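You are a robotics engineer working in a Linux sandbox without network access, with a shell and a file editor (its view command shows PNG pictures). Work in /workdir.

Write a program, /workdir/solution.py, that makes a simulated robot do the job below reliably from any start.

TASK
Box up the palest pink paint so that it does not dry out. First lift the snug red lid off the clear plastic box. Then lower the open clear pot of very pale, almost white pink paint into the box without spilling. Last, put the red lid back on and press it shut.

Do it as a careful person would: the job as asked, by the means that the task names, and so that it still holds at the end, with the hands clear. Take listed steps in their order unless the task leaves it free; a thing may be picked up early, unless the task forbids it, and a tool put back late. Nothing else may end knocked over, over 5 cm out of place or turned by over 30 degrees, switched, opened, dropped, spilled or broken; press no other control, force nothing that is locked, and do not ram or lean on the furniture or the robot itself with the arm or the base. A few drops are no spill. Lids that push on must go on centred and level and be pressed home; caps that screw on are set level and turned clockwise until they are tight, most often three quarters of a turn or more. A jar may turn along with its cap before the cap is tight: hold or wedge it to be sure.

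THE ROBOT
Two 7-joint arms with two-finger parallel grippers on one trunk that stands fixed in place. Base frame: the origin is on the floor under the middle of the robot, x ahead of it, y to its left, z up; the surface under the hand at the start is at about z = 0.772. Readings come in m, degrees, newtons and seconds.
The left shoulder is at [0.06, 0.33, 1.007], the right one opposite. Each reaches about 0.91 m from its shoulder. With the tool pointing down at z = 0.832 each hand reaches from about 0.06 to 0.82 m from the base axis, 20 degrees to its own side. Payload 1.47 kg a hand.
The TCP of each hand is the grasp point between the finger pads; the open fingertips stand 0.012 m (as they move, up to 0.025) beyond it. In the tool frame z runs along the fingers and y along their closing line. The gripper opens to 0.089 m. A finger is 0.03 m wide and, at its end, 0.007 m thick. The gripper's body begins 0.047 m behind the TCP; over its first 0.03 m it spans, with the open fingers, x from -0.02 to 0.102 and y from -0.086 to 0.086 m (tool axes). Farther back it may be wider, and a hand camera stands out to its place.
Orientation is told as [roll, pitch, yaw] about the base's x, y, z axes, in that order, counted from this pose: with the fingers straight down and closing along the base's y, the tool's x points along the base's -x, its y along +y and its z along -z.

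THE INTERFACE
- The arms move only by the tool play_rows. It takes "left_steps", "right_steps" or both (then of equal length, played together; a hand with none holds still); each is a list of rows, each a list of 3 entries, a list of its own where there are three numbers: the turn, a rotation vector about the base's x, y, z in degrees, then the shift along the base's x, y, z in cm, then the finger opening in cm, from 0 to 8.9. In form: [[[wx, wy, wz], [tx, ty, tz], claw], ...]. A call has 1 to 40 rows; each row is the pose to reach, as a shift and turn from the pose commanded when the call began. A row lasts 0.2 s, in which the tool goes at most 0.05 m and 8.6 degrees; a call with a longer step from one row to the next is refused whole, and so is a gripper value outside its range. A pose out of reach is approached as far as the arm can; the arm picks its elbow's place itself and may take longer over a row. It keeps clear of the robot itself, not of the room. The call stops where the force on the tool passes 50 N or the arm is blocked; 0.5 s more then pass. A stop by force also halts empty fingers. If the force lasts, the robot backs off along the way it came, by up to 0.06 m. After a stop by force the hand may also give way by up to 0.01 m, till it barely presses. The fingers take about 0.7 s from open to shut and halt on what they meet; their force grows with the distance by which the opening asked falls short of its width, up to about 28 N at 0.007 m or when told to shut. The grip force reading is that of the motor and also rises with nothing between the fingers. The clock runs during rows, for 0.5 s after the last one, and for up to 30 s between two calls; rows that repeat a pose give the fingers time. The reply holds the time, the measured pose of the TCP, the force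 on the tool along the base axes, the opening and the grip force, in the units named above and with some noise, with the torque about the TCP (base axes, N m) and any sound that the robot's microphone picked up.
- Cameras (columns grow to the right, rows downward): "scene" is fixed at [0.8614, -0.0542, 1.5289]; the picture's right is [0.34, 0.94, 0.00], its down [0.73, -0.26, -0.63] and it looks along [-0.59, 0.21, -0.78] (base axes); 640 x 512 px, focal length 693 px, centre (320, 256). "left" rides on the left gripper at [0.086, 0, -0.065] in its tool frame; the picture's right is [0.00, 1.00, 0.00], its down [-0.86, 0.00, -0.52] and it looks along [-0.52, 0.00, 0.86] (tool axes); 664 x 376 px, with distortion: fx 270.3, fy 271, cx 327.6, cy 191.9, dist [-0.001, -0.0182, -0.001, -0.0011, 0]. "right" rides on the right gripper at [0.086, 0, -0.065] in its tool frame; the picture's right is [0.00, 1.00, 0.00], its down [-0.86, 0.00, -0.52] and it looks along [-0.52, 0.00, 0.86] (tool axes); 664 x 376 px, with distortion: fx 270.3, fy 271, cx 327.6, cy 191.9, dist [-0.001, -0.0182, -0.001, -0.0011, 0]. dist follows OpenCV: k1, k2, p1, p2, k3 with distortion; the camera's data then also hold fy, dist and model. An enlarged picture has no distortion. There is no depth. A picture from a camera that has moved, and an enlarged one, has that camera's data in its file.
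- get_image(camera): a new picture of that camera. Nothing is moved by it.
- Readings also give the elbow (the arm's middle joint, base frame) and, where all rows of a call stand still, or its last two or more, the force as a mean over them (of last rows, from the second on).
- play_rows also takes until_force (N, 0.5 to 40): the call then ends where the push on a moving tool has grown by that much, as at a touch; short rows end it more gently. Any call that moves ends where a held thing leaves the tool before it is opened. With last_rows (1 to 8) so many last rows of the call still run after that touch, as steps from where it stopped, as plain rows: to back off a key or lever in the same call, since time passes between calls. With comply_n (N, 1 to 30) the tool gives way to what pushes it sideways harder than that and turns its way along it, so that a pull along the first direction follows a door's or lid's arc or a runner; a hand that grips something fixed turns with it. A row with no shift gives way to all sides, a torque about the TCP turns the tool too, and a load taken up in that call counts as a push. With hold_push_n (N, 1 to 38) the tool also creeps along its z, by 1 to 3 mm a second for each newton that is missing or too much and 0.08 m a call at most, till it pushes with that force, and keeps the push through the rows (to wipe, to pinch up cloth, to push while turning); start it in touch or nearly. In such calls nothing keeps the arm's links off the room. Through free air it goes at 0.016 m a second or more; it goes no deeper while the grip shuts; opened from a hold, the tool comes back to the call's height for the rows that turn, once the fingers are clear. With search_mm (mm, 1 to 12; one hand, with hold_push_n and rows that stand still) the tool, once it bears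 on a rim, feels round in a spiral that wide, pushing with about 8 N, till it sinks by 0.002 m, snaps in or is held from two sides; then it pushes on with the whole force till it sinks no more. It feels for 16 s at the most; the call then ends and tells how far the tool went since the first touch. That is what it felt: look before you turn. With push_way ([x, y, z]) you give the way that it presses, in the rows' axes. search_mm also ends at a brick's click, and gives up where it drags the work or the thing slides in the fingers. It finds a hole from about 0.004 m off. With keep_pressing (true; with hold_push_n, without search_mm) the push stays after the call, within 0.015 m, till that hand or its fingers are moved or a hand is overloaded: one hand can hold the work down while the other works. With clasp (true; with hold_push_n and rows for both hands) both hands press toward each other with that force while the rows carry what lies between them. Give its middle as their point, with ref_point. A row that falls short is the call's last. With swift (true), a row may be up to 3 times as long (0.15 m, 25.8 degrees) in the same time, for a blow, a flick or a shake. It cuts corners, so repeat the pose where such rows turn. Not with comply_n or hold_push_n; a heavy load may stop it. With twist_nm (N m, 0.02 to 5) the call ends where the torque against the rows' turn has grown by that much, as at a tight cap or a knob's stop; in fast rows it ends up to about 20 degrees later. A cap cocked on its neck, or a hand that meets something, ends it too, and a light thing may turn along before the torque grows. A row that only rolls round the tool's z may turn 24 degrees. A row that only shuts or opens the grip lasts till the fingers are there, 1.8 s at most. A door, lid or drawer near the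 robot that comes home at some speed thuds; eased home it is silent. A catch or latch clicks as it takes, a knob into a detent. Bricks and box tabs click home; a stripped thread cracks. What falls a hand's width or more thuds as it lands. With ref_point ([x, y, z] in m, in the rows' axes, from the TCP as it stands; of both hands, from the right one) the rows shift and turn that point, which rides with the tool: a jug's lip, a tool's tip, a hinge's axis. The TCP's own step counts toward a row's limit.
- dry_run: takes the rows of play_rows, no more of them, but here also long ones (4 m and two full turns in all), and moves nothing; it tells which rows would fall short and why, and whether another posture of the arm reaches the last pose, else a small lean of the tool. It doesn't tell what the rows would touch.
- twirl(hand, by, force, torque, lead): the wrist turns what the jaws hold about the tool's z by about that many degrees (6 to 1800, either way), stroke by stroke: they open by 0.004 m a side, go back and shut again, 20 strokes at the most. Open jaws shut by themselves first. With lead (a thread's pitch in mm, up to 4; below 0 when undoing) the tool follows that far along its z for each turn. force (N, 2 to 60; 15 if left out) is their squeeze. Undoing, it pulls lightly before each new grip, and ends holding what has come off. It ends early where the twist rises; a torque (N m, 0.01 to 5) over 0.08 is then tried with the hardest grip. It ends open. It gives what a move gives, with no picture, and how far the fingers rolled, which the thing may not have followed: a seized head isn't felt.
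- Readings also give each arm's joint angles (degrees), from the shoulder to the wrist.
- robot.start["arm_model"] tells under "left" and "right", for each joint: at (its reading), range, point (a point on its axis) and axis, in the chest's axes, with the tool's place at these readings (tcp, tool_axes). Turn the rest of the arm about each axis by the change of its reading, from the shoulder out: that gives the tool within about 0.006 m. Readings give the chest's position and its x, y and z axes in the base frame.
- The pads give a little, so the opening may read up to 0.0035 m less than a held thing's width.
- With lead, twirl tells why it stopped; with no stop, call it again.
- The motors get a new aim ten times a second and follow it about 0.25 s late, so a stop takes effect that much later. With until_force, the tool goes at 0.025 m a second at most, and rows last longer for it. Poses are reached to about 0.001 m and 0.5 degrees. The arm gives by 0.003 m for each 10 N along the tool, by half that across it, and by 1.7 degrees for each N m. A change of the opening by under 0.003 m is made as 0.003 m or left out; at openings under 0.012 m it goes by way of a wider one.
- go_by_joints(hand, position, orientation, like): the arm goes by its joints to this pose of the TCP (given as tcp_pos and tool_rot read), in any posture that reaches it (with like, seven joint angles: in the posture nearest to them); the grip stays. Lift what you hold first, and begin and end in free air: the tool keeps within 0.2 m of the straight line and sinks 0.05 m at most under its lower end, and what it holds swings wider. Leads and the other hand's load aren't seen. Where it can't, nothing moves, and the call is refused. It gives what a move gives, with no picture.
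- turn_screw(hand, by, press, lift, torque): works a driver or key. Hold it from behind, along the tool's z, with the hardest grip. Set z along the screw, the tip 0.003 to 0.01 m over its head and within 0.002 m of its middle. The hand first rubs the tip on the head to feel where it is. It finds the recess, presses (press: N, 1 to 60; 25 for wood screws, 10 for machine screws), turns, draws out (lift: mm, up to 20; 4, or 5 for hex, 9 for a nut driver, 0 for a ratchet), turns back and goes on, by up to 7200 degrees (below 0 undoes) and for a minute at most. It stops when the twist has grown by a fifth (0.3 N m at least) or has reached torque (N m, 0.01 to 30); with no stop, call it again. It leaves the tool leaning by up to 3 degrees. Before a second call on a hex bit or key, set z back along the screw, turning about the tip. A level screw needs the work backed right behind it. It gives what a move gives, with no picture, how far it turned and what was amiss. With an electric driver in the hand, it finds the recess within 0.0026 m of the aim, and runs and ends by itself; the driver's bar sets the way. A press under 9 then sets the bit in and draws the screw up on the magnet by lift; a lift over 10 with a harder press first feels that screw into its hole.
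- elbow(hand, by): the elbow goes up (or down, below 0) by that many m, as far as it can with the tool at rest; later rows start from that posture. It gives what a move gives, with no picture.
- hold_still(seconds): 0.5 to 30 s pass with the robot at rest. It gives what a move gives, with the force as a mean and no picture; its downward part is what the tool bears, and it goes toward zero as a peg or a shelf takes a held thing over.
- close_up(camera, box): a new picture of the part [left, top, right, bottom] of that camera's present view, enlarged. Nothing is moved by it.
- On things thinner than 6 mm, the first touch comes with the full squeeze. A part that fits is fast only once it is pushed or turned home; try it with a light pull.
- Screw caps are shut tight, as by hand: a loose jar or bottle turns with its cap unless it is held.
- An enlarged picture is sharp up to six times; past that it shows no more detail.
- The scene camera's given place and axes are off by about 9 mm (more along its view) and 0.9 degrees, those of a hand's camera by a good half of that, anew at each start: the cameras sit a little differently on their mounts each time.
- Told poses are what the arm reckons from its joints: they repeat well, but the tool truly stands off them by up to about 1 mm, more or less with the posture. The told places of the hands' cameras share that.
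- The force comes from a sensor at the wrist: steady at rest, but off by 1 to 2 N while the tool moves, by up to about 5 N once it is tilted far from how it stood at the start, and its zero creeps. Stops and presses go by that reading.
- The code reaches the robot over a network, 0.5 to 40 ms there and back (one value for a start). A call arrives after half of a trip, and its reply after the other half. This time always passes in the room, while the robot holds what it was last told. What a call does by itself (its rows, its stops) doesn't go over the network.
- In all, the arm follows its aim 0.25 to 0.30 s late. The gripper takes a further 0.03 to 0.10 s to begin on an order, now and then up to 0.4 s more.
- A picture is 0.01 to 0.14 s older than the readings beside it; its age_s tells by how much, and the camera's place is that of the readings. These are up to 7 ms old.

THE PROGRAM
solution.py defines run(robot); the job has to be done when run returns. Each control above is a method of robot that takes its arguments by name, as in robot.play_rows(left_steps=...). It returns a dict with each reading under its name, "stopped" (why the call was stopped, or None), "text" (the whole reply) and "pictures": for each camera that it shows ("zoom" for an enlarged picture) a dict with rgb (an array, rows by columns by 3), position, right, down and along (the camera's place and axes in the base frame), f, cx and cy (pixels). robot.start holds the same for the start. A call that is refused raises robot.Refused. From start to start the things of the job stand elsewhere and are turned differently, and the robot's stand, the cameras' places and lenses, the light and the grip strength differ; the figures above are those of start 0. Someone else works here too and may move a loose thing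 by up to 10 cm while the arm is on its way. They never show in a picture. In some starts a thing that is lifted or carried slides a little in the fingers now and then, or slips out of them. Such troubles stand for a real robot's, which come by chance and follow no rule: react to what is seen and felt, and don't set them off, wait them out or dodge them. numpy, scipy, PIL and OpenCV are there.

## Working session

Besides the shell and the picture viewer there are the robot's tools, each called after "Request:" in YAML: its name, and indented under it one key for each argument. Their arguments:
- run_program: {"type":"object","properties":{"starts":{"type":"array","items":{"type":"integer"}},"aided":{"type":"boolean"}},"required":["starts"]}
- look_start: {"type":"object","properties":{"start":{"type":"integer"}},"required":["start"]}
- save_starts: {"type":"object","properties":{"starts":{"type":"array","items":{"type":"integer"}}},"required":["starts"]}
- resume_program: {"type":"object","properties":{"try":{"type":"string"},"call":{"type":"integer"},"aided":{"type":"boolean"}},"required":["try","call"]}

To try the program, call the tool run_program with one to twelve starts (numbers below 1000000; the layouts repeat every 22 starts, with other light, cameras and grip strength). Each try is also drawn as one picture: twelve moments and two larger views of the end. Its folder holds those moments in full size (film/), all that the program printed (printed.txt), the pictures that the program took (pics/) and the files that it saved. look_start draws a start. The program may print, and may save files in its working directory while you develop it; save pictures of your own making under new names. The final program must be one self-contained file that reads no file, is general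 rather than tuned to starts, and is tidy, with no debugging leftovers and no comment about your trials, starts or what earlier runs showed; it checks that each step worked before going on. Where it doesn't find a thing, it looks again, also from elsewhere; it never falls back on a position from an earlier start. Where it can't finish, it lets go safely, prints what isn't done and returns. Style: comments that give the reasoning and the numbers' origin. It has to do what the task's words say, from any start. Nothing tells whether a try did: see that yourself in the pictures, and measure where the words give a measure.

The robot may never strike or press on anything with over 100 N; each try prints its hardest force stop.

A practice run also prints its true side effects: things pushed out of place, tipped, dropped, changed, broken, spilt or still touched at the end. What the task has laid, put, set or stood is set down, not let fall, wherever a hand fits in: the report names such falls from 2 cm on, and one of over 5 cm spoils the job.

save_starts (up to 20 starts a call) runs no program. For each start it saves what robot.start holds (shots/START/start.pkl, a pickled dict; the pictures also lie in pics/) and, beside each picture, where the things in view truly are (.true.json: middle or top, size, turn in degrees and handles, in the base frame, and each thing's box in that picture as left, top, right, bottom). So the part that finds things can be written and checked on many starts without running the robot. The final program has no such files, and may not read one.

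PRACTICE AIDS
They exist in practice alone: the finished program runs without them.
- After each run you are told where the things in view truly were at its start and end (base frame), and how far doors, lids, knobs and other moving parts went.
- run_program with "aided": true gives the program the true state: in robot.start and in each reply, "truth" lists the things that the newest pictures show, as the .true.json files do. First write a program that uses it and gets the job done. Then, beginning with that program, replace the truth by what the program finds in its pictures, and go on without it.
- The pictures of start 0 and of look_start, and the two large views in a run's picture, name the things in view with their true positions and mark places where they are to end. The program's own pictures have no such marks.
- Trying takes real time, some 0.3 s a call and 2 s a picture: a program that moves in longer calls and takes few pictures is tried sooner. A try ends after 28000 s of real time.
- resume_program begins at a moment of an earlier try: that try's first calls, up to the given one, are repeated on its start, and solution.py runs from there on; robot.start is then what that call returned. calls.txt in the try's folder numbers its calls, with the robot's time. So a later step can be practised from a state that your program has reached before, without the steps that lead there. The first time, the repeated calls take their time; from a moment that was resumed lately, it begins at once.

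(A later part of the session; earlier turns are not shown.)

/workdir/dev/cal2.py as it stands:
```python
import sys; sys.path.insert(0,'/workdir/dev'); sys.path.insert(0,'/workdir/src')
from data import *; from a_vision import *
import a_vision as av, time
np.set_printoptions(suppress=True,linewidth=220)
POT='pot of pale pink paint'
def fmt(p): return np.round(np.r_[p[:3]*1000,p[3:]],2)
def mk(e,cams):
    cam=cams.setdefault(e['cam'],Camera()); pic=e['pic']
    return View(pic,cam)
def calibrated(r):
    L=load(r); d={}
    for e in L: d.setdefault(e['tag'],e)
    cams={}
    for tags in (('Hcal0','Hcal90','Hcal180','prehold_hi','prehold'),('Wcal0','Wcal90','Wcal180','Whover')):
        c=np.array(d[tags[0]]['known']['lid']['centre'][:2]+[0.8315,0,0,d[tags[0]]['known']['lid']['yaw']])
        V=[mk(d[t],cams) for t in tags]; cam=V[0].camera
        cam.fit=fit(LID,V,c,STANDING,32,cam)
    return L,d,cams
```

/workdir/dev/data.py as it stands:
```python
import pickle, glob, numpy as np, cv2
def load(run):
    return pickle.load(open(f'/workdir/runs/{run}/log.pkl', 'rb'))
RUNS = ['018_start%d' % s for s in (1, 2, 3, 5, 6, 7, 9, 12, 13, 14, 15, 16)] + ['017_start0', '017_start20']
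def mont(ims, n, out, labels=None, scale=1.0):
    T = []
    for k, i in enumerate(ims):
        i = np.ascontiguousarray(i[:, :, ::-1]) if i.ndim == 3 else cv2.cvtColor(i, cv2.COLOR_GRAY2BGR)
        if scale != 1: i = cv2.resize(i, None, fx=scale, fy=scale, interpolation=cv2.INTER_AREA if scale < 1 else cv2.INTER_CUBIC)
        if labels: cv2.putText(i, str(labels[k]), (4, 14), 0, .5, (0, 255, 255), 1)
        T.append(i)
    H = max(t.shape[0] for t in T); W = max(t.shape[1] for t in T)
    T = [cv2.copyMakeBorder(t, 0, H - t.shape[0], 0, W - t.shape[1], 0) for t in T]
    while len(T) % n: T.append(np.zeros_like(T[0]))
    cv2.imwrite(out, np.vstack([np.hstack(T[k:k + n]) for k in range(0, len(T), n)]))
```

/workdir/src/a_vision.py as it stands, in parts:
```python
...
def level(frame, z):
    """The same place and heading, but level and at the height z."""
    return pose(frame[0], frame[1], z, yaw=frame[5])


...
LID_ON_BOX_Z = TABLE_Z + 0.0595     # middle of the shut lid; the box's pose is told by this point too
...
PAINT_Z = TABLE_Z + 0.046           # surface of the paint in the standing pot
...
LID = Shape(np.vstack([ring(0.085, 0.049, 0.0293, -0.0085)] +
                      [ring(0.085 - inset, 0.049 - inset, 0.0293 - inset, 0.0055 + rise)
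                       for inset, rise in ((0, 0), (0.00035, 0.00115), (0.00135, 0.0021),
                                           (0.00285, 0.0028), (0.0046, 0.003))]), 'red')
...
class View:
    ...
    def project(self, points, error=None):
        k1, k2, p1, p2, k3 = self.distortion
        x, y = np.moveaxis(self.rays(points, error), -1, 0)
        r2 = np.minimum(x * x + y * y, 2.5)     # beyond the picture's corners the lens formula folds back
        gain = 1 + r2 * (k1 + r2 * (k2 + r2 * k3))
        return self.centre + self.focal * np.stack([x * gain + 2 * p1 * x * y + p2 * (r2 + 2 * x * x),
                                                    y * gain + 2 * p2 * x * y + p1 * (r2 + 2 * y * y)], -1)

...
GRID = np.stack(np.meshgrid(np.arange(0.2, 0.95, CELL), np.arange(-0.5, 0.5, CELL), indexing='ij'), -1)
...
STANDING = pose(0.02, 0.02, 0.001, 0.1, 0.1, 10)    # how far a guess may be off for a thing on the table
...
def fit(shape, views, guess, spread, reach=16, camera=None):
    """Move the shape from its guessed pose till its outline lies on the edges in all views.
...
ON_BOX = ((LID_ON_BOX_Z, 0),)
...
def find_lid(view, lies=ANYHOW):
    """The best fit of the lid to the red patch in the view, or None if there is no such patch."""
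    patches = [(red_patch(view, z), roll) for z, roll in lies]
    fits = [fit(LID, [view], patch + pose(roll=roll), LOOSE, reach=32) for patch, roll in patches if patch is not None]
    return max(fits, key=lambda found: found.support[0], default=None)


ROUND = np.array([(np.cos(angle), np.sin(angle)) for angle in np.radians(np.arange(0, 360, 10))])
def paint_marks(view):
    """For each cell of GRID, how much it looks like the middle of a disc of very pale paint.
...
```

```bash
cd /workdir; sed -n '62,140p' runs/021_start20/trace.txt | cut -c1-170
```

```text
      paint grip_pot 18 [722.5 -69.5 818.0 0.0 0.0 0.0]
 56  76.3 grip_pot r [722.2 -69.8 804.3 0.1 15.0 179.9] F [-0.2, 0.0, 0.0] w 0.0888    
 57  78.2 grip_pot r [722.1 -69.8 805.4 0.1 15.0 179.9] F [0.1, 0.0, 0.0] w 0.0648    
 58  81.5 lower_pot_in r [676.2 -27.2 880.1 0.1 15.0 -148.8] F [-0.2, 0.1, -1.5] w 0.0636    
        TRUE pot [0.677, -0.028, 0.874] yaw -133.0 tilt 2
 59  84.6 lower_pot_in r [591.2 51.0 880.5 -0.1 14.7 -90.2] F [0.4, -0.1, -1.8] w 0.0636    
        TRUE pot [0.592, 0.05, 0.874] yaw -74.0 tilt 2
 60  88.4 lower_pot_in r [590.4 51.3 810.0 0.2 14.9 -90.2] F [-0.1, -0.1, -1.8] w 0.0636 STOP stopped in row 16 (right hand): the force on    
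        TRUE pot [0.591, 0.05, 0.805] yaw -75.0 tilt 3
 61  89.5 lower_pot_in r [591.1 51.1 810.7 0.2 14.9 -90.1] F [-0.1, -0.1, -0.4] w 0.0821    
        TRUE pot [0.591, 0.051, 0.803] yaw -75.0 tilt 0
 62  90.9 lower_pot_in r [591.0 50.8 871.2 0.2 14.9 -90.2] F [0.0, -0.2, -0.6] w 0.0821    
 63  92.0 put_pot_in r [591.5 50.2 960.5 0.2 14.9 -90.2] F [0.1, -0.3, -0.9] w 0.0888    
      paint put_pot_in 20 [588.5 53.0 822.0 0.0 0.0 0.0]
      fit measure_box 21 RIM [579.3 51.5 830.6 -0.2 0.1 -0.2] vs guess [0.1 0.2 -0.1 -0.1 -0.0 0.1] [0.94] 
 67  95.3 locate_lid r [556.6 187.8 980.0 -0.2 15.2 179.4] F [0.0, -0.6, -0.5] w 0.0888    
      find_lid locate_lid 22 ('[579.2 188.8 786.4 0.0 -3.6 -1.2]', 1.0, '[0.2 0.2 0.5 1.4 0.6 0.2]')
 69  97.7 pinch_lid r [574.3 146.1 867.5 -0.2 3.7 178.8] F [-0.1, 0.0, -0.1] w 0.0235    
      fit lid_still_there 23 LID [580.8 189.2 784.7 -0.0 -2.8 -1.0] vs guess [1.5 0.4 -1.8 -0.0 0.8 0.2] [0.93] 
 71  98.7 pinch_lid r [579.0 146.2 824.2 0.0 2.5 178.8] F [-0.3, -0.1, 0.1] w 0.0235    
 72 100.7 pinch_lid r [579.8 146.4 815.2 -0.1 2.6 178.8] F [-0.2, -0.4, 0.7] w 0.0235 STOP stopped in row 8 (right hand): the force on t   
 73 102.6 pinch_lid r [579.9 146.5 815.3 -0.2 2.7 178.8] F [-0.5, -0.3, 1.9] w 0.012    
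        TRUE lid [0.582, 0.189, 0.786] yaw -1.0 tilt 3
 74 104.7 lay_lid_on r [579.7 43.5 888.4 0.2 0.6 179.4] F [-0.1, 0.1, 0.1] w 0.0 STOP stopped in row 8 (right hand): the held thing   
        TRUE lid [0.585, 0.122, 0.812] yaw -3.0 tilt 44
 75 106.0 drop_grip r [579.8 43.3 888.1 0.3 0.5 179.4] F [-0.2, 0.1, -0.1] w 0.0221    
 76 107.2 drop_grip r [579.4 43.9 919.5 0.2 0.6 179.4] F [-0.2, 0.0, -0.2] w 0.0221    
      fit lid_lies_in_seat 25 LID [567.9 53.2 835.9 2.9 0.2 -3.1] vs guess [-11.4 1.7 3.3 3.1 0.1 -2.9] [0.23 0.34] 
 79 108.6 locate_lid r [557.3 188.6 980.9 0.0 15.0 179.8] F [0.2, 0.1, 0.2] w 0.0221    
      find_lid locate_lid 26 ('[583.2 123.6 811.0 -44.4 0.7 -3.1]', 0.96, '[0.2 0.2 0.5 0.5 0.6 0.2]')
 81 109.8 locate_lid r [558.5 123.2 980.4 -0.1 14.9 179.9] F [-0.4, 0.0, -0.1] w 0.0221    
      find_lid locate_lid 27 ('[583.9 123.7 811.5 -44.0 0.8 -3.0]', 0.9, '[0.2 0.1 0.5 0.3 0.6 0.2]')
 83 111.9 drag_lid_flat r [582.2 149.4 928.3 -0.1 1.8 176.8] F [-0.1, 0.1, -0.1] w 0.0  SHORT [40.7, 65.9, 11.8, 21.6, -12.1, 91.6, 48.2]  
 84 117.2 drag_lid_flat r [582.9 150.9 886.8 0.2 1.4 176.8] F [-0.2, 0.0, -0.1] w 0.0    
 85 121.8 drag_lid_flat r [584.9 152.3 847.4 0.1 0.7 176.3] F [0.0, 0.1, 0.2] w 0.0    
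 86 125.8 drag_lid_flat r [585.6 153.2 817.3 0.0 0.0 176.3] F [-0.2, 0.0, 0.1] w 0.0 STOP stopped in row 18 (right hand): the force on    
 87 127.1 drag_lid_flat r [584.1 165.6 816.6 0.3 0.3 176.3] F [-0.5, 0.2, -0.1] w 0.0  SHORT [42.3, 78.2, 8.7, 16.9, -8.9, 85.1, 48.6]  
 88 128.1 drag_lid_flat r [583.1 163.9 846.5 0.1 0.4 176.3] F [-0.1, -0.3, 0.3] w 0.0  SHORT [42.1, 73.9, 8.1, 19.9, -8.2, 86.2, 48.6]  
 89 129.8 locate_lid r [581.7 163.6 858.1 0.1 0.5 176.3] F [-0.1, 0.0, 0.0] w 0.0  SHORT [41.9, 69.6, 6.9, 26.0, -6.9, 84.3, 48.7]  
      find_lid locate_lid 28 ('[584.6 123.6 811.5 -43.6 1.0 -3.0]', 0.8, '[0.1 0.2 0.2 0.4 0.2 0.2]')
 91 130.8 locate_lid r [581.1 161.8 879.0 -0.5 0.5 176.3] F [-0.1, 0.1, 0.7] w 0.0  SHORT [42.4, 67.0, 4.1, 27.3, -3.8, 85.0, 47.9]  
      find_lid locate_lid 29 ('[584.5 123.6 811.5 -44.0 1.0 -2.9]', 0.87, '[0.1 0.2 0.2 0.4 0.3 0.1]')
 93 131.9 drag_lid_flat r [579.6 160.8 888.4 -0.5 0.4 176.3] F [-0.2, -0.1, 0.1] w 0.0  SHORT [42.6, 69.0, 3.8, 22.1, -3.5, 88.3, 47.7]  
 94 137.2 drag_lid_flat r [583.2 156.9 851.0 -0.3 0.3 176.3] F [-0.2, -0.1, 0.1] w 0.0    
 95 141.6 drag_lid_flat r [586.4 154.0 817.0 0.1 0.5 175.8] F [-0.1, -0.1, 0.2] w 0.0 STOP stopped in row 19 (right hand): the force on    
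 96 143.0 drag_lid_flat r [586.0 166.7 816.3 0.1 0.5 175.8] F [0.0, -0.1, -0.2] w 0.0  SHORT [43.5, 76.0, 0.1, 20.9, -0.5, 82.9, 47.8]  
 97 144.0 drag_lid_flat r [584.1 165.0 846.6 0.0 0.6 175.8] F [-0.2, -0.2, -0.1] w 0.0  SHORT [43.4, 73.9, 0.5, 19.9, -0.9, 85.8, 47.8]  
 98 145.0 locate_lid r [583.1 163.4 858.9 0.0 0.6 175.8] F [-0.4, -0.1, 0.4] w 0.0  SHORT [43.3, 70.4, 1.0, 24.3, -1.4, 84.9, 47.9]  
      find_lid locate_lid 30 ('[584.6 123.6 811.0 -43.6 1.0 -3.0]', 0.8, '[0.1 0.2 0.2 0.4 0.2 0.2]')
100 146.0 locate_lid r [580.7 162.0 868.2 0.0 0.6 175.8] F [-0.3, 0.0, -0.1] w 0.0  SHORT [43.5, 66.5, 0.2, 29.9, -0.7, 83.1, 47.8]  
      find_lid locate_lid 31 ('[584.6 123.7 811.5 -43.8 1.0 -3.0]', 0.86, '[0.1 0.2 0.2 0.4 0.2 0.1]')
102 147.1 drag_lid_flat r [580.7 160.9 885.4 -0.5 0.5 175.8] F [-0.3, 0.2, 0.3] w 0.0  SHORT [43.2, 67.9, 0.5, 24.6, -0.4, 86.8, 47.6]  
103 151.4 drag_lid_flat r [583.3 157.2 847.8 -0.4 0.3 175.8] F [-0.2, -0.3, 0.1] w 0.0    
104 155.5 drag_lid_flat r [586.4 154.2 816.5 -0.1 0.3 176.1] F [-0.3, 0.0, 1.1] w 0.0 STOP stopped in row 18 (right hand): the force on    
105 156.9 drag_lid_flat r [585.6 166.9 815.5 -0.1 0.3 176.0] F [-0.3, -0.2, 0.0] w 0.0  SHORT [43.6, 76.1, -1.1, 20.8, 0.9, 82.8, 47.2]  
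106 157.8 drag_lid_flat r [584.3 165.9 845.1 -0.2 0.6 176.0] F [-0.2, -0.1, 0.0] w 0.0  SHORT [43.8, 71.1, -1.2, 25.2, 0.9, 83.1, 47.3]  
107 158.7 locate_lid r [583.2 165.3 857.8 -0.3 0.6 176.0] F [-0.3, -0.2, 0.0] w 0.0  SHORT [43.8, 70.7, -1.2, 24.0, 0.9, 84.6, 47.3]  
      find_lid locate_lid 32 ('[496.7 90.8 779.5 2.6 -17.3 12.6]', 0.47, '[2.7 0.6 1.2 0.9 0.4 0.3]')
109 160.4 locate_lid r [582.1 163.2 876.0 -0.4 0.9 176.0] F [-0.2, -0.2, 0.1] w 0.0  SHORT [43.7, 71.8, -1.1, 18.9, 0.7, 88.4, 47.3]  
      find_lid locate_lid 33 ('[584.3 125.9 811.1 -43.1 0.9 -2.9]', 0.87, '[0.1 0.2 0.2 0.4 0.3 0.1]')
111 162.1 locate_lid r [580.6 162.2 888.8 -0.5 0.9 176.0] F [-0.2, -0.1, 0.0] w 0.0  SHORT [43.7, 70.4, -1.1, 19.5, 0.7, 89.1, 47.3]  
      find_lid locate_lid 34 ('[584.1 125.6 811.1 -43.3 1.0 -2.9]', 0.88, '[0.1 0.2 0.3 0.4 0.3 0.1]')
113 163.8 drag_lid_flat r [579.6 161.4 898.5 -0.6 1.0 176.0] F [-0.3, -0.1, -0.1] w 0.0  SHORT [43.7, 67.7, -0.7, 22.8, 0.3, 88.4, 47.3]  
114 169.7 drag_lid_flat r [582.8 157.5 854.0 -0.2 0.6 176.0] F [-0.1, 0.0, -0.1] w 0.0    
115 174.3 drag_lid_flat r [585.6 155.7 817.3 0.0 0.2 176.0] F [0.1, 0.2, 0.0] w 0.0 STOP stopped in row 21 (right hand): the force on    
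116 175.4 drag_lid_flat r [585.2 165.7 816.4 0.0 0.2 176.1] F [-0.2, -0.1, -0.1] w 0.0  SHORT [43.2, 71.5, 0.7, 29.1, -0.8, 79.2, 47.5]  
117 176.4 drag_lid_flat r [584.0 163.8 846.4 -0.1 0.3 176.0] F [0.0, -0.2, 0.2] w 0.0  SHORT [43.0, 71.1, 1.4, 25.1, -1.5, 83.5, 47.6]  
118 177.1 locate_lid r [582.8 163.1 857.5 -0.1 0.3 176.0] F [-0.2, 0.4, -0.2] w 0.0  SHORT [43.1, 71.0, 1.3, 23.3, -1.4, 85.4, 47.6]  
      find_lid locate_lid 35 ('[583.9 125.2 811.9 -43.1 0.9 -2.6]', 0.79, '[0.1 0.2 0.2 0.4 0.2 0.2]')
120 178.2 locate_lid r [582.1 162.8 869.1 -0.6 0.1 176.0] F [-0.3, -0.1, 0.0] w 0.0  SHORT [43.0, 68.4, 0.9, 26.3, -0.5, 84.7, 47.4]  
      find_lid locate_lid 36 ('[584.0 125.2 811.2 -43.3 1.0 -2.6]', 0.85, '[0.1 0.2 0.2 0.4 0.2 0.1]')
122 179.1 drag_lid_flat r [581.5 161.0 878.1 -0.6 0.1 176.0] F [-0.3, -0.2, -0.1] w 0.0  SHORT [42.9, 68.4, 0.9, 24.8, -0.5, 86.3, 47.3]  
123 183.2 drag_lid_flat r [583.2 157.7 844.5 -0.3 0.2 176.3] F [-0.2, -0.1, 0.2] w 0.0    
124 187.0 drag_lid_flat r [585.3 156.3 816.3 0.3 0.1 176.8] F [-0.1, -0.2, 0.8] w 0.0 STOP stopped in row 16 (right hand): the force on    
125 188.3 drag_lid_flat r [584.8 168.5 815.5 -0.1 0.4 176.8] F [-0.2, -0.2, 0.0] w 0.0  SHORT [43.7, 76.0, -0.4, 21.0, 0.2, 82.7, 46.8]  
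        TRUE lid [0.584, 0.125, 0.811] yaw -2.0 tilt 43
126 189.2 drag_lid_flat r [582.8 167.4 844.4 -0.2 0.6 176.8] F [-0.4, -0.1, -0.2] w 0.0  SHORT [43.9, 70.5, -0.9, 26.6, 0.6, 82.4, 46.7]  
127 190.0 locate_lid r [581.5 165.0 862.2 -0.2 0.5 176.8] F [0.0, -0.2, -0.7] w 0.0  SHORT [43.8, 71.9, -0.9, 21.0, 0.7, 86.6, 46.7]  
      find_lid locate_lid 37 ('[505.3 96.8 778.9 -6.0 -11.1 7.2]', 0.47, '[1.4 0.2 0.8 1.2 0.5 0.4]')
```

```bash
cd /workdir/dev && cat >> cal2.py <<'E'
def newrun(r):
    """cameras calibrated from the 'calibrate' pictures of a run of the real program"""
    L=load(r); cams={}
    for c in ('left','right'):
        E=[e for e in L if e['tag']=='calibrate' and e['cam']==c][-3:]
        V=[mk(e,cams) for e in E]; g=np.median([level(find_lid(v,ON_BOX).pose,LID_ON_BOX_Z) for v in V],0)
        cams[c].fit=fit(LID,V,g,STANDING,48,cams[c]); cams[c].views=V
    return L,cams
E
cat > t10.py <<'E'
from cal2 import *
L,cams=newrun('021_start7'); V=cams['left'].views+cams['right'].views
M=np.array([paint_marks(v) for v in V]); ims=[]
for p in ((0.908,-0.2045),(0.573,0.203)):
    D=np.linalg.norm(GRID-p,axis=2)<0.005; print([np.round(np.nanmax(m[D]),2) if np.isfinite(m[D]).any() else None for m in M])
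for v in V:
    o=v.rgb.astype(np.uint8).copy()
    for p in ((0.908,-0.2045),(0.573,0.203)):
        u=v.project(np.c_[ROUND*0.04+p,np.full(36,PAINT_Z)]); cv2.polylines(o,[u.astype(np.int32)],True,(0,255,0))
    ims.append(o)
mont(ims,3,'/tmp/m.png',None,0.95)
for r in RUNS[:12]:
    L=load(r); e=[e for e in L if e['tag']=='prehold_hi'][0]; print(e['cam'],e['rd'][e['cam']+'_tcp_pos'],e['rd'][e['cam']+'_joint angles'])
E
python3 t10.py
```

```text
[None, None, None, None, np.float32(0.73), None]
[np.float32(0.35), np.float32(0.37), np.float32(0.41), np.float32(0.32), None, np.float32(0.43)]
left [0.4102, -0.0492, 0.9209] [101.0, 8.7, -35.7, 135.3, -92.4, 53.8, 139.4]
left [0.4097, -0.0505, 0.9198] [100.7, 9.2, -35.2, 134.9, -91.6, 53.9, 139.3]
left [0.4601, 0.0008, 0.9202] [92.3, 5.6, -37.3, 138.8, -103.8, 49.5, 142.6]
left [0.4103, 0.0012, 0.9204] [74.6, -0.1, -11.6, 144.3, -98.9, 56.6, 141.4]
right [0.36, -0.0509, 0.92] [29.8, -15.0, 37.0, 156.8, -91.4, 51.0, 142.4]
right [0.3591, -0.0002, 0.9201] [63.2, -3.1, 8.7, 148.1, -91.7, 61.6, 141.8]
right [0.3609, -0.0, 0.9205] [56.6, -3.3, 14.8, 147.7, -91.0, 60.8, 141.5]
right [0.4601, -0.0007, 0.92] [91.8, 5.5, -36.9, 138.7, -103.2, 49.3, 142.2]
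right [0.4097, -0.0496, 0.9201] [52.4, -7.4, 6.1, 152.2, -102.6, 53.6, 143.0]
left [0.4103, 0.0493, 0.9193] [51.6, -7.1, 6.9, 152.2, -103.0, 53.7, 143.3]
right [0.3597, -0.0006, 0.9205] [61.2, -3.1, 10.6, 147.9, -91.1, 61.6, 141.6]
right [0.4098, -0.051, 0.9204] [50.9, -7.9, 6.9, 152.5, -102.9, 52.5, 142.7]
```

View /tmp/m.png

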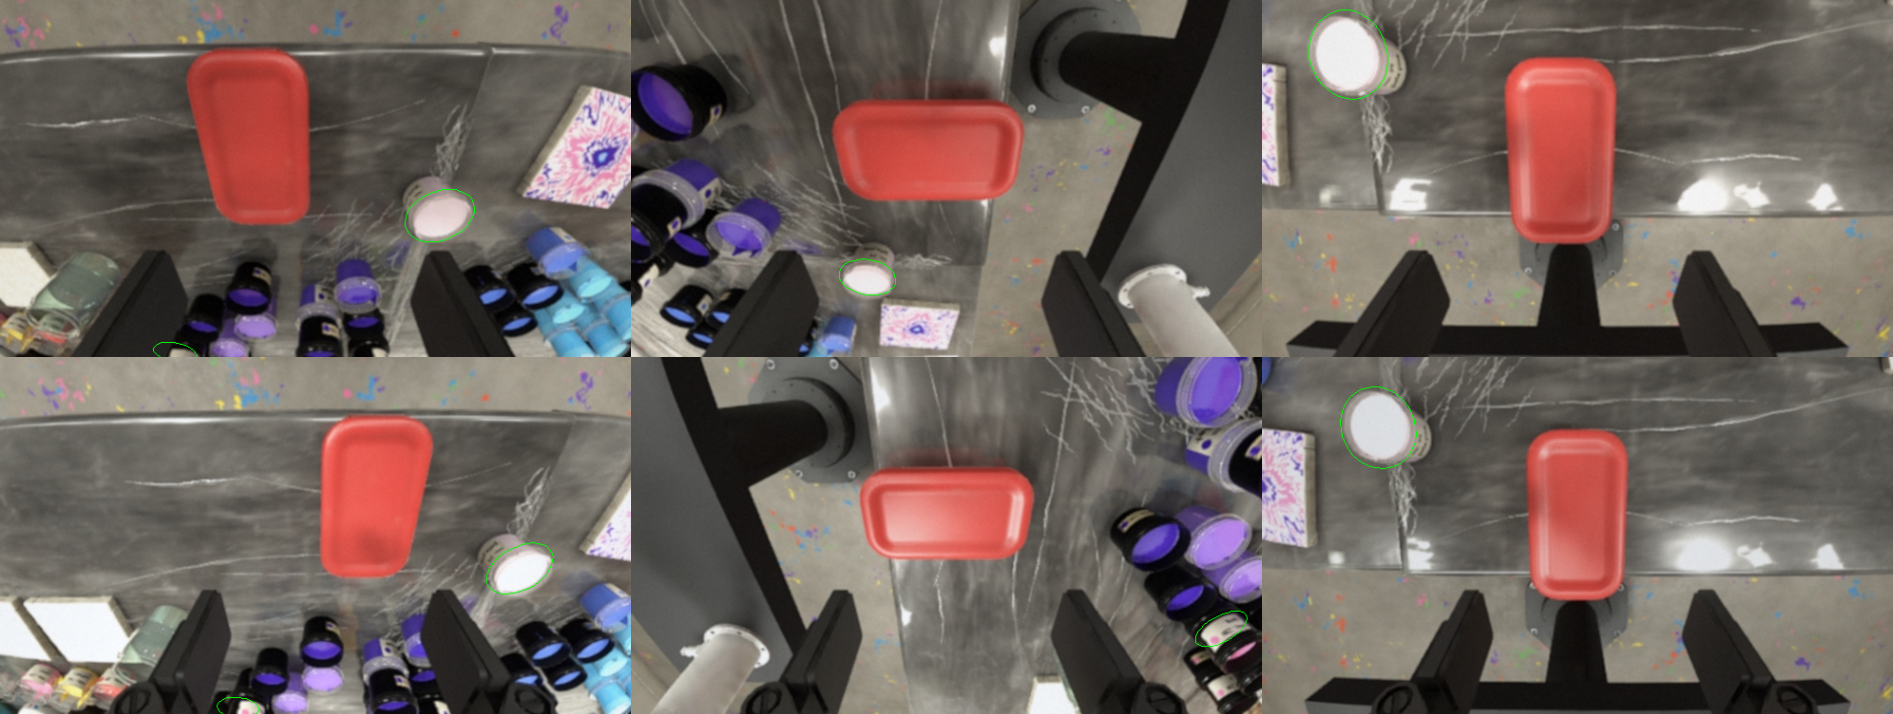

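```bash
cd /workdir; ls; wc -l src/*.py; cat src/a_vision.py
```

```text
build.sh
crop.py
dev
last.sh
mk.sh
mont.py
pics
runs
shots
solution.py
src
start0
summ.py
tile.py
  284 src/a_vision.py
  103 src/b_hand.py
  434 src/c_job.py
   57 src/z_dev.py
  878 total
"""Box up the palest pink paint: lid off, pot in, lid back on and pressed shut.

The empty box is so light that it would come up with its snug lid, so one hand (the holder)
grips its near end all the time while the other (the worker) moves the lid and the pot.
Everything is located by fitting its known outline to the edges in the hand cameras' pictures.

A pose is [x, y, z, roll, pitch, yaw] in the base frame, in metres and degrees.
"""
from collections import namedtuple

import cv2
import numpy as np
from scipy.ndimage import gaussian_filter1d, map_coordinates
from scipy.spatial.transform import Rotation


# ------------------------------------------------------------------------------------ geometry

def pose(x=0.0, y=0.0, z=0.0, roll=0.0, pitch=0.0, yaw=0.0):
    return np.array([x, y, z, roll, pitch, yaw], float)


def rotation(angles):
    return Rotation.from_euler('xyz', angles, degrees=True).as_matrix()


def place(points, frame):
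    """Base coordinates of points that are given in a frame."""
    return points @ rotation(frame[3:]).T + frame[:3]


def compose(frame, local):
    """The base pose of a pose that is given in a frame."""
    turned = Rotation.from_matrix(rotation(frame[3:]) @ rotation(local[3:]))
    return np.r_[place(local[:3], frame), turned.as_euler('xyz', degrees=True)]


def relative(frame, other):
    """A base pose as seen from a frame; the inverse of compose."""
    back = rotation(frame[3:]).T
    turned = Rotation.from_matrix(back @ rotation(other[3:]))
    return np.r_[back @ (other[:3] - frame[:3]), turned.as_euler('xyz', degrees=True)]


def level(frame, z):
    """The same place and heading, but level and at the height z."""
    return pose(frame[0], frame[1], z, yaw=frame[5])


def tilt(frame):
    return np.degrees(np.arccos(min(1.0, rotation(frame[3:])[2, 2])))


def apart(a, b):
    return np.hypot(a[0] - b[0], a[1] - b[1])


def ring(half_x, half_y, radius, z):
    """Points round a rectangle with rounded corners (a circle if the radius fills it)."""
    arc = np.radians(np.linspace(0, 90, 9))
    corners = []
    for quarter, (sx, sy) in enumerate(((1, 1), (-1, 1), (-1, -1), (1, -1))):
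        angle = arc + quarter * np.pi / 2
        corners.append(np.c_[sx * (half_x - radius) + radius * np.cos(angle),
                             sy * (half_y - radius) + radius * np.sin(angle), np.full(len(arc), z)])
    return np.vstack(corners)


# -------------------------------------------------------------------------------------- things

# A shape is the convex hull of its points. In the named shade it is lighter than what lies round it.
Shape = namedtuple('Shape', 'points shade')

TABLE_Z = 0.772
LID_ON_BOX_Z = TABLE_Z + 0.0595     # middle of the shut lid; the box's pose is told by this point too
LID_ON_TABLE_Z = TABLE_Z + 0.013
PAINT_Z = TABLE_Z + 0.046           # surface of the paint in the standing pot
PAINT_RADIUS = 0.0315

# The lid is 170 x 98 x 17 mm, with 29 mm corners and a top edge rounded by 4.6 x 3 mm.
LID = Shape(np.vstack([ring(0.085, 0.049, 0.0293, -0.0085)] +
                      [ring(0.085 - inset, 0.049 - inset, 0.0293 - inset, 0.0055 + rise)
                       for inset, rise in ((0, 0), (0.00035, 0.00115), (0.00135, 0.0021),
                                           (0.00285, 0.0028), (0.0046, 0.003))]), 'red')
# The bead round the open box's mouth, as it shows against the darker table.
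RIM = Shape(np.vstack([ring(0.0816, 0.0451, 0.0264, z) for z in (-0.0016, 0.0002)]), 'white')


# -------------------------------------------------------------------------------------- seeing

class Camera:
    """How a camera truly sits against its told place: a pose in its own axes."""

    def __init__(self):
        self.error = pose()


class View:
    """One picture and the place that it was taken from."""

    def __init__(self, picture, camera):
        self.camera = camera
        self.position = np.array(picture['position'])
        self.axes = np.column_stack([picture['right'], picture['down'], picture['along']])
        self.focal = np.array([picture['f'], picture.get('fy', picture['f'])])
        self.centre = np.array([picture['cx'], picture['cy']]) - 0.5    # pixel 0 has its middle at 0.5
        self.distortion = picture.get('dist', [0.0] * 5)
        self.rgb = picture['rgb'].astype(np.float32)
        self.shades = {'red': self.rgb[..., 0] - self.rgb[..., 1:].mean(2), 'white': self.rgb.min(2)}

    def rays(self, points, error=None):
        """Where points lie in an ideal picture of focal length 1."""
        error = self.camera.error if error is None else error
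        seen = ((points - self.position) @ self.axes - error[:3]) @ rotation(error[3:])
        return seen[..., :2] / np.maximum(seen[..., 2:], 0.005)

    def project(self, points, error=None):
        k1, k2, p1, p2, k3 = self.distortion
        x, y = np.moveaxis(self.rays(points, error), -1, 0)
        r2 = np.minimum(x * x + y * y, 2.5)     # beyond the picture's corners the lens formula folds back
        gain = 1 + r2 * (k1 + r2 * (k2 + r2 * k3))
        return self.centre + self.focal * np.stack([x * gain + 2 * p1 * x * y + p2 * (r2 + 2 * x * x),
                                                    y * gain + 2 * p2 * x * y + p1 * (r2 + 2 * y * y)], -1)

    def shows(self, pixels, margin=4):
        return np.all((pixels > margin) & (pixels < np.array(self.rgb.shape[1::-1]) - 1 - margin), -1)

    def from_above(self, z):
        """The picture redrawn on the cells of GRID at the height z; NaN where it shows nothing."""
        pixels = self.project(np.dstack([GRID, np.full(GRID.shape[:2], z)]))
        flat = cv2.remap(self.rgb, pixels.astype(np.float32), None, cv2.INTER_LINEAR)
        flat[~self.shows(pixels, 1)] = np.nan
        return flat

    def edges(self, shape, frame, reach):
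        """Look across the expected outline, reach pixels each way, for the steepest fall in shade.

        Gives the outline's points that have such an edge, the edges' pixels, their normals, and
        how many points of the outline lie in the picture.
        """
        hull = cv2.convexHull(self.rays(place(shape.points, frame)).astype(np.float32), returnPoints=False)
        corners = shape.points[np.r_[hull[:, 0], hull[0, 0]]]
        sides = np.diff(corners, axis=0)
        run = np.r_[0, np.cumsum(np.linalg.norm(sides, axis=1))]
        along = (np.arange(160) + 0.5) / 160 * run[-1]
        side = np.searchsorted(run, along) - 1
        points = corners[side] + sides[side] * ((along - run[side]) / np.diff(run)[side])[:, None]
        pixels = self.project(place(points, frame))
        tangents = self.project(place(points + 0.01 * sides[side], frame)) - pixels
        tangents /= np.linalg.norm(tangents, axis=1, keepdims=True) + 1e-12
        usable = self.shows(pixels)
        if shape is LID:    # a flap, 66 mm wide, hangs from each end and hides the lower edge there
            usable &= (points[:, 2] > 0.003) | (abs(points[:, 1]) > 0.033)
        points, pixels, tangents = points[usable], pixels[usable], tangents[usable]
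        normals = tangents[:, ::-1] * [1, -1]

        steps = np.arange(-reach - 3, reach + 3.1, 0.5)     # 3 px more for the smoothing to work on
        probes = pixels[:, None] + normals[:, None] * steps[:, None]
        profile = np.mean([map_coordinates(self.shades[shape.shade], (probes + k * tangents[:, None]).T[::-1],
                                           order=1, mode='nearest').T for k in (-1.5, 0, 1.5)], 0)
        fall = -2 * gaussian_filter1d(profile, 2, axis=1, order=1, mode='nearest')     # grey levels a pixel
        best = np.argmax(fall[:, 6:-6], 1) + 6
        before, peak, after = (fall[np.arange(len(best)), best + k] for k in (-1, 0, 1))
        vertex = 0.5 * (before - after) / np.minimum(before - 2 * peak + after, -1e-6)
        found = pixels + normals * (steps[best] + 0.5 * vertex)[:, None]
        sharp = (peak > 4) & (peak >= before) & (peak >= after) & self.shows(found)   # grain stays under 4
        return points[sharp], found[sharp], normals[sharp], len(points)


CELL = 0.002
GRID = np.stack(np.meshgrid(np.arange(0.2, 0.95, CELL), np.arange(-0.5, 0.5, CELL), indexing='ij'), -1)

# support: for each view, the share of the outline in the picture that has an edge within a pixel.
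# doubt: the standard error of each entry of the pose.
Fit = namedtuple('Fit', 'pose support doubt')

STANDING = pose(0.02, 0.02, 0.001, 0.1, 0.1, 10)    # how far a guess may be off for a thing on the table
LOOSE = pose(0.02, 0.02, 0.02, 15, 15, 15)          # and for one that may hang or lie askew
FIXED = pose()
MOUNT = pose(0.005, 0.005, 0.01, 0.6, 0.6, 0.6)     # the stated error of a hand camera's place


def fit(shape, views, guess, spread, reach=16, camera=None):
    """Move the shape from its guessed pose till its outline lies on the edges in all views.

    With a camera, the error of that camera's mount is solved for as well, and stored in it.
    """
    start = np.r_[guess, camera.error if camera else FIXED]
    scale = np.r_[spread, MOUNT if camera else FIXED]
    free = np.diag(scale)[scale > 0]
    shift = np.zeros(len(free))     # from the start, in units of the spread

    def misses(values):
        return [((view.project(place(points, values[:6]), values[6:] if view.camera is camera else None)
                  - found) * normals).sum(1) for view, (points, found, normals, _) in zip(views, matches)]

    for pixels in [r for r in (48, 32, 16, 16, 8, 4, 2, 2) if r <= reach]:
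        matches = [view.edges(shape, (start + shift @ free)[:6], pixels) for view in views]
        for _ in range(3):      # Gauss-Newton with Cauchy weights, so that fingers and glints count little
            values = start + shift @ free
            miss = np.concatenate(misses(values))
            slopes = np.array([(np.concatenate(misses(values + 1e-4 * way)) - miss) / 1e-4 for way in free])
            weights = 1 / (1 + (miss / (pixels / 4)) ** 2)
            information = (slopes * weights) @ slopes.T + np.eye(len(free))
            shift -= np.linalg.solve(information, slopes @ (weights * miss) + shift)
        if camera:
            camera.error = (start + shift @ free)[6:]
    values = start + shift @ free
    support = [np.sum(abs(miss) < 1) / max(match[3], 40) for miss, match in zip(misses(values), matches)]
    return Fit(values[:6], np.array(support), (np.sqrt(np.diag(np.linalg.inv(information))) @ free)[:6])


def red_patch(view, z):
    """Pose of the largest red patch, taken to lie at the height z; None if it is too small for the lid."""
    red, green, blue = np.moveaxis(np.nan_to_num(view.from_above(z)), -1, 0)
    excess = red - (green + blue) / 2
    # The lid's red exceeds its green and blue, which are alike, by about half; its mirror image
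    # in the steel table and the pink pictures stay under a third.
    mask = (excess > 0.33 * red) & (excess > 30) & (abs(green - blue) < 0.35 * excess)
    contours, _ = cv2.findContours(mask.astype(np.uint8), cv2.RETR_EXTERNAL, cv2.CHAIN_APPROX_NONE)
    patch = max(contours, key=cv2.contourArea, default=None)
    if patch is None or cv2.contourArea(patch) * CELL ** 2 < 0.003:     # a fifth of the lid's top
        return None
    corners = GRID[0, 0] + CELL * cv2.boxPoints(cv2.minAreaRect(patch))[:, ::-1]
    dx, dy = max(corners[1] - corners[0], corners[2] - corners[1], key=np.linalg.norm)
    return pose(*corners.mean(0), z, yaw=(np.degrees(np.arctan2(dy, dx)) + 90) % 180 - 90)


# Heights and rolls at which the lid can come to rest: on the box, on the table, or leaning on the box.
ON_BOX = ((LID_ON_BOX_Z, 0),)
ANYHOW = ON_BOX + ((LID_ON_TABLE_Z, 0), (TABLE_Z + 0.04, 45), (TABLE_Z + 0.04, -45))


def find_lid(view, lies=ANYHOW):
    """The best fit of the lid to the red patch in the view, or None if there is no such patch."""
    patches = [(red_patch(view, z), roll) for z, roll in lies]
    fits = [fit(LID, [view], patch + pose(roll=roll), LOOSE, reach=32) for patch, roll in patches if patch is not None]
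    return max(fits, key=lambda found: found.support[0], default=None)


ROUND = np.array([(np.cos(angle), np.sin(angle)) for angle in np.radians(np.arange(0, 360, 10))])


def paint_marks(view):
    """For each cell of GRID, how much it looks like the middle of a disc of very pale paint.

    The mark is the step in log brightness across the disc's edge that three quarters of the edge
    reach, weighted by the paleness (least over greatest colour channel). NaN where the view can't tell.
    """
    flat = view.from_above(PAINT_Z)
    light = np.log(flat.min(2) + 10)
    inside, outside = (np.array([np.roll(light, cells, (0, 1)) for cells in np.round(ROUND * radius / CELL).astype(int)])
                       for radius in (PAINT_RADIUS - 0.004, PAINT_RADIUS + 0.005))
    colour = cv2.blur(np.nan_to_num(flat), (15, 15))
    paleness = colour.min(2) / (colour.max(2) + 1)
    # Almost white paint has a paleness over 0.85; lilac and light blue, the next palest, under 0.7.
    marks = np.sort(inside - outside, 0)[len(ROUND) // 4] * np.clip((paleness - 0.7) / 0.15, 0, 1)
    return np.where(np.isnan(outside).any(0), np.nan, marks)


def paint_sharpness(view, middles, z):
    """For each middle, the share of the paint's edge along which it gets darker within 1.5 mm either way."""
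    inside, outside = (np.log(10 + map_coordinates(view.shades['white'], view.project(np.dstack(
        [middles[:, None] + ROUND * radius, np.full((len(middles), len(ROUND)), z)])).T[::-1], order=1, mode='nearest'))
        for radius in (PAINT_RADIUS - 0.0015, PAINT_RADIUS + 0.0015))
    return np.tanh((inside - outside) / 0.12).mean(0)


def find_paint(views, near, within, z=PAINT_Z):
    """Pose of the palest paint's surface in an upright pot within that distance of a place, or None.

    Glare on the steel table is white and round too, but it shifts from view to view, so marks are averaged.
    """
    marks = np.array([paint_marks(view) for view in views])
    mean = np.nansum(marks, 0) / np.maximum(np.isfinite(marks).sum(0), min(2, len(views)))
    mean[np.linalg.norm(GRID - near[:2], axis=2) > within] = 0
    cell = np.unravel_index(np.argmax(mean), mean.shape)
    if mean[cell] < 0.12:
        return None
    middles = GRID[cell] + np.mgrid[-0.008:0.0081:0.0005, -0.008:0.0081:0.0005].reshape(2, -1).T
    sharpness = [paint_sharpness(view, middles, z) for view in views]
    # Paint has a crisp edge nearly all round; a patch of glare fades out.
    sights = [middles[np.argmax(sharp)] for sharp in sharpness if sharp.max() > 0.7]
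    return pose(*np.median(sights, 0), z) if sights else None
```

```bash
cd /workdir; cat src/b_hand.py; cat src/z_dev.py; cat build.sh
```

```text
# -------------------------------------------------------------------------------------- moving

OPEN, SHUT = 8.9, 0.0       # finger openings in cm
CLEAR_Z = 0.92              # with the TCP this high, the fingertips pass over everything on the table


class Hand:
    """One arm with its gripper and camera."""

    def __init__(self, robot, name):
        self.robot, self.name = robot, name
        self.side = 1 if name == 'left' else -1
        self.camera = Camera()
        self.opening = OPEN
        self.reply = robot.start
        # Rows count from the pose last commanded, so that is tracked; the measured one lags by a millimetre.
        self.aim = self.measured()

    def read(self, what):
        return np.array(self.reply[f'{self.name}_{what}'])

    def measured(self):
        return self.unwound(np.r_[self.read('tcp_pos'), self.read('tool_rot')])

    def width(self):
        return float(self.read('gripper_width'))

    def heard(self, sound):
        return sound in str(self.reply.get('heard', ''))

    def unwound(self, target):
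        """The pose with its yaw in the one turn that the wrist can make: -50 to 310 degrees to its own side."""
        return np.r_[target[:5], self.side * ((self.side * target[5] + 50) % 360 - 50)]

    def path(self, stops, step, turn):
        poses = [self.aim]
        for stop in map(self.unwound, stops):
            way = stop - poses[-1]
            count = int(np.ceil(max(np.linalg.norm(way[:3]) / step, np.linalg.norm(way[3:]) / turn, 1)))
            poses += list(np.linspace(poses[-1], stop, count + 1)[1:])
        return poses[1:]

    def rows(self, poses):
        back = rotation(self.aim[3:]).T
        return {f'{self.name}_steps': [
            [Rotation.from_matrix(rotation(row[3:]) @ back).as_rotvec(degrees=True).tolist(),
             (100 * (row[:3] - self.aim[:3])).tolist(), self.opening] for row in poses]}

    def go(self, *stops, opening=None, step=0.04, turn=7.5, rest=0, **options):
        """Move through the poses by step m and turn degrees a row. False if stopped or out of reach."""
        self.opening = self.opening if opening is None else opening
        poses = self.path(stops, step, turn)
        poses += poses[-1:] * rest
        # A call's rotation vectors must stay under half a turn, which 23 rows do.
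        for part in np.array_split(poses, np.ceil(len(poses) / 23)):
            self.reply = self.robot.play_rows(**self.rows(part), **options)
            if self.reply['stopped'] or any('out of reach' in key for key in self.reply):
                self.aim = self.measured()
                return False
            self.aim = part[-1]
        return True

    def shift(self, rise, **options):
        return self.go(self.aim + pose(z=rise), **options)

    def travel(self, target, **options):
        """Go up, across and down, clear of the things on the table."""
        z = max(CLEAR_Z, min(self.aim[2], target[2]))
        corners = [np.r_[end[:2], z, end[3:]] for end in (self.aim, target) if end[2] < z - 0.005]
        return self.go(*corners, target, **options)

    def touch(self, target, force, step=0.002):
        """Creep toward the pose till something pushes back with that force. False if nothing does."""
        return not self.go(target, step=step, until_force=force) and 'force' in (self.reply['stopped'] or '')

    def grip(self, opening):
        self.go(self.aim, opening=opening, rest=1)
        return self.width()

    def reaches(self, *stops):
        return 'every row is in reach' in self.robot.dry_run(**self.rows(self.path(stops, 0.3, 45)))

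    def stand_aside(self):
        """Wait high on the hand's own side, in a posture with every joint far from its ends."""
        target = pose(0.5, self.side * 0.36, 1.05, yaw=self.side * 90)
        if self.aim[2] < 1.0:
            self.shift(1.0 - self.aim[2])
        try:
            self.reply = self.robot.go_by_joints(hand=self.name, position=target[:3].tolist(),
                                                 orientation=target[3:].tolist(), like=[20, 10, -20, 100, 5, 70, -90])
            self.aim = self.measured()
        except self.robot.Refused:
            self.go(target)

    def look(self):
        return View(self.robot.get_image(camera=self.name)['pictures'][self.name], self.camera)

    def look_at(self, thing, yaw=180, pitch=15, aside=0.0):
        """Look from 0.17 m above, where a thing of the lid's size lies between fingers and picture's edge."""
        self.travel(compose(pose(*thing[:3], pitch=pitch, yaw=yaw), pose(-0.02, aside, 0.17)))
        return self.look()


# ================================================================= development harness
import pickle as _pk, sys as _sys
np.set_printoptions(suppress=True, linewidth=200)
_LOG, _K, _T = [], {}, [0.0]
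def _f(p): return 'None' if p is None else '[' + ' '.join('%.1f' % v for v in np.r_[np.array(p[:3]) * 1000, p[3:]]) + ']'
def _who():
    f = _sys._getframe(2); out = []
    while f is not None:
        if isinstance(f.f_locals.get('self'), Job) and not f.f_code.co_name.startswith(('<', '_')): out.append(f.f_code.co_name)
        f = f.f_back
    return out[0] if out else '-'
_OUT = []
def _p(*a): _OUT.append(' '.join(str(x) for x in a))
class _Robot:
    def __init__(s, r): s.r = r; s.start = r.start; s.Refused = r.Refused; s.n = 0; s.up(r.start)
    def up(s, rep):
        for t in rep.get('truth') or []:
            if t['name'] in ('lid', 'odds box', 'pot of pale pink paint'):
                o = _K.get(t['name'])
                if o is None or np.linalg.norm(np.array(o['centre']) - t['centre']) > 0.0025 or abs(o['yaw'] - t['yaw']) > 1 or abs(o['tilt'] - t['tilt']) > 1:
                    _p('        TRUE', t['name'][:3], t['centre'], 'yaw', t['yaw'], 'tilt', t['tilt']); _K[t['name']] = t
    def __getattr__(s, name):
        def call(**kw):
            s.n += 1; who = _who()
            try: rep = getattr(s.r, name)(**kw)
            except s.Refused as e: _p(s.n, 'REFUSED', name, e); raise
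            _T[0] = rep.get('time_s', _T[0])
            if name == 'get_image':
                c = kw['camera']; _LOG.append(dict(n=s.n, tag=who, cam=c, pic=rep['pictures'][c], truth=rep.get('truth'), known=dict(_K), rd={k: v for k, v in rep.items() if k not in ('pictures', 'truth')}))
            elif name != 'dry_run':
                h = kw.get('hand') or ('left' if 'left_steps' in kw else 'right')
                _p('%3d %5.1f %s %s' % (s.n, _T[0], who, h[0]), _f(rep[h + '_tcp_pos'] + rep[h + '_tool_rot']), 'F', rep[h + '_ft_force'], 'w', rep[h + '_gripper_width'],
                   'STOP ' + rep['stopped'][:45] if rep['stopped'] else '', 'SHORT %s' % rep[h + '_joint angles'] if any('out of reach' in k for k in rep) else '', 'HEARD ' + str(rep['heard']) if rep.get('heard') else '',
                   rep[h + '_joint angles'] if name == 'go_by_joints' else '')
            s.up(rep); return rep
        return call
_fit, _find_lid, _find_paint, _quiet = fit, find_lid, find_paint, [0]
def fit(shape, views, guess, spread, reach=16, camera=None):
    f = _fit(shape, views, guess, spread, reach, camera)
    if not _quiet[0]: _p('      fit', _who(), len(_LOG) - 1, 'LID' if shape is LID else 'RIM' if shape is RIM else 'PAINT', _f(f.pose), 'vs guess', _f(relative(guess, f.pose)), np.round(f.support, 2), 'cam ' + _f(camera.error) if camera else '')
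    return f
def find_lid(view, *a):
    _quiet[0] = 1; f = _find_lid(view, *a); _quiet[0] = 0
    _p('      find_lid', _who(), len(_LOG) - 1, f and (_f(f.pose), round(float(f.support[0]), 2), _f(f.doubt))); return f
def find_paint(views, *a):
    f = _find_paint(views, *a)
    _p('      paint', _who(), len(_LOG) - 1, _f(f))
    return f
_run = run
def run(robot):
    try: _run(_Robot(robot))
    except Exception:
        import traceback; _p(traceback.format_exc()); print(traceback.format_exc()[-900:])
    finally:
        open('trace.txt', 'w').write('\n'.join(_OUT) + '\n'); _pk.dump(_LOG, open('log.pkl', 'wb')); print('t', _T[0])
#!/bin/bash
# build.sh [extra dev parts...]
cd /workdir/src; cat a_vision.py b_hand.py c_job.py "$@" > ../solution.py; python3 -c "import ast;ast.parse(open('../solution.py').read())"
```

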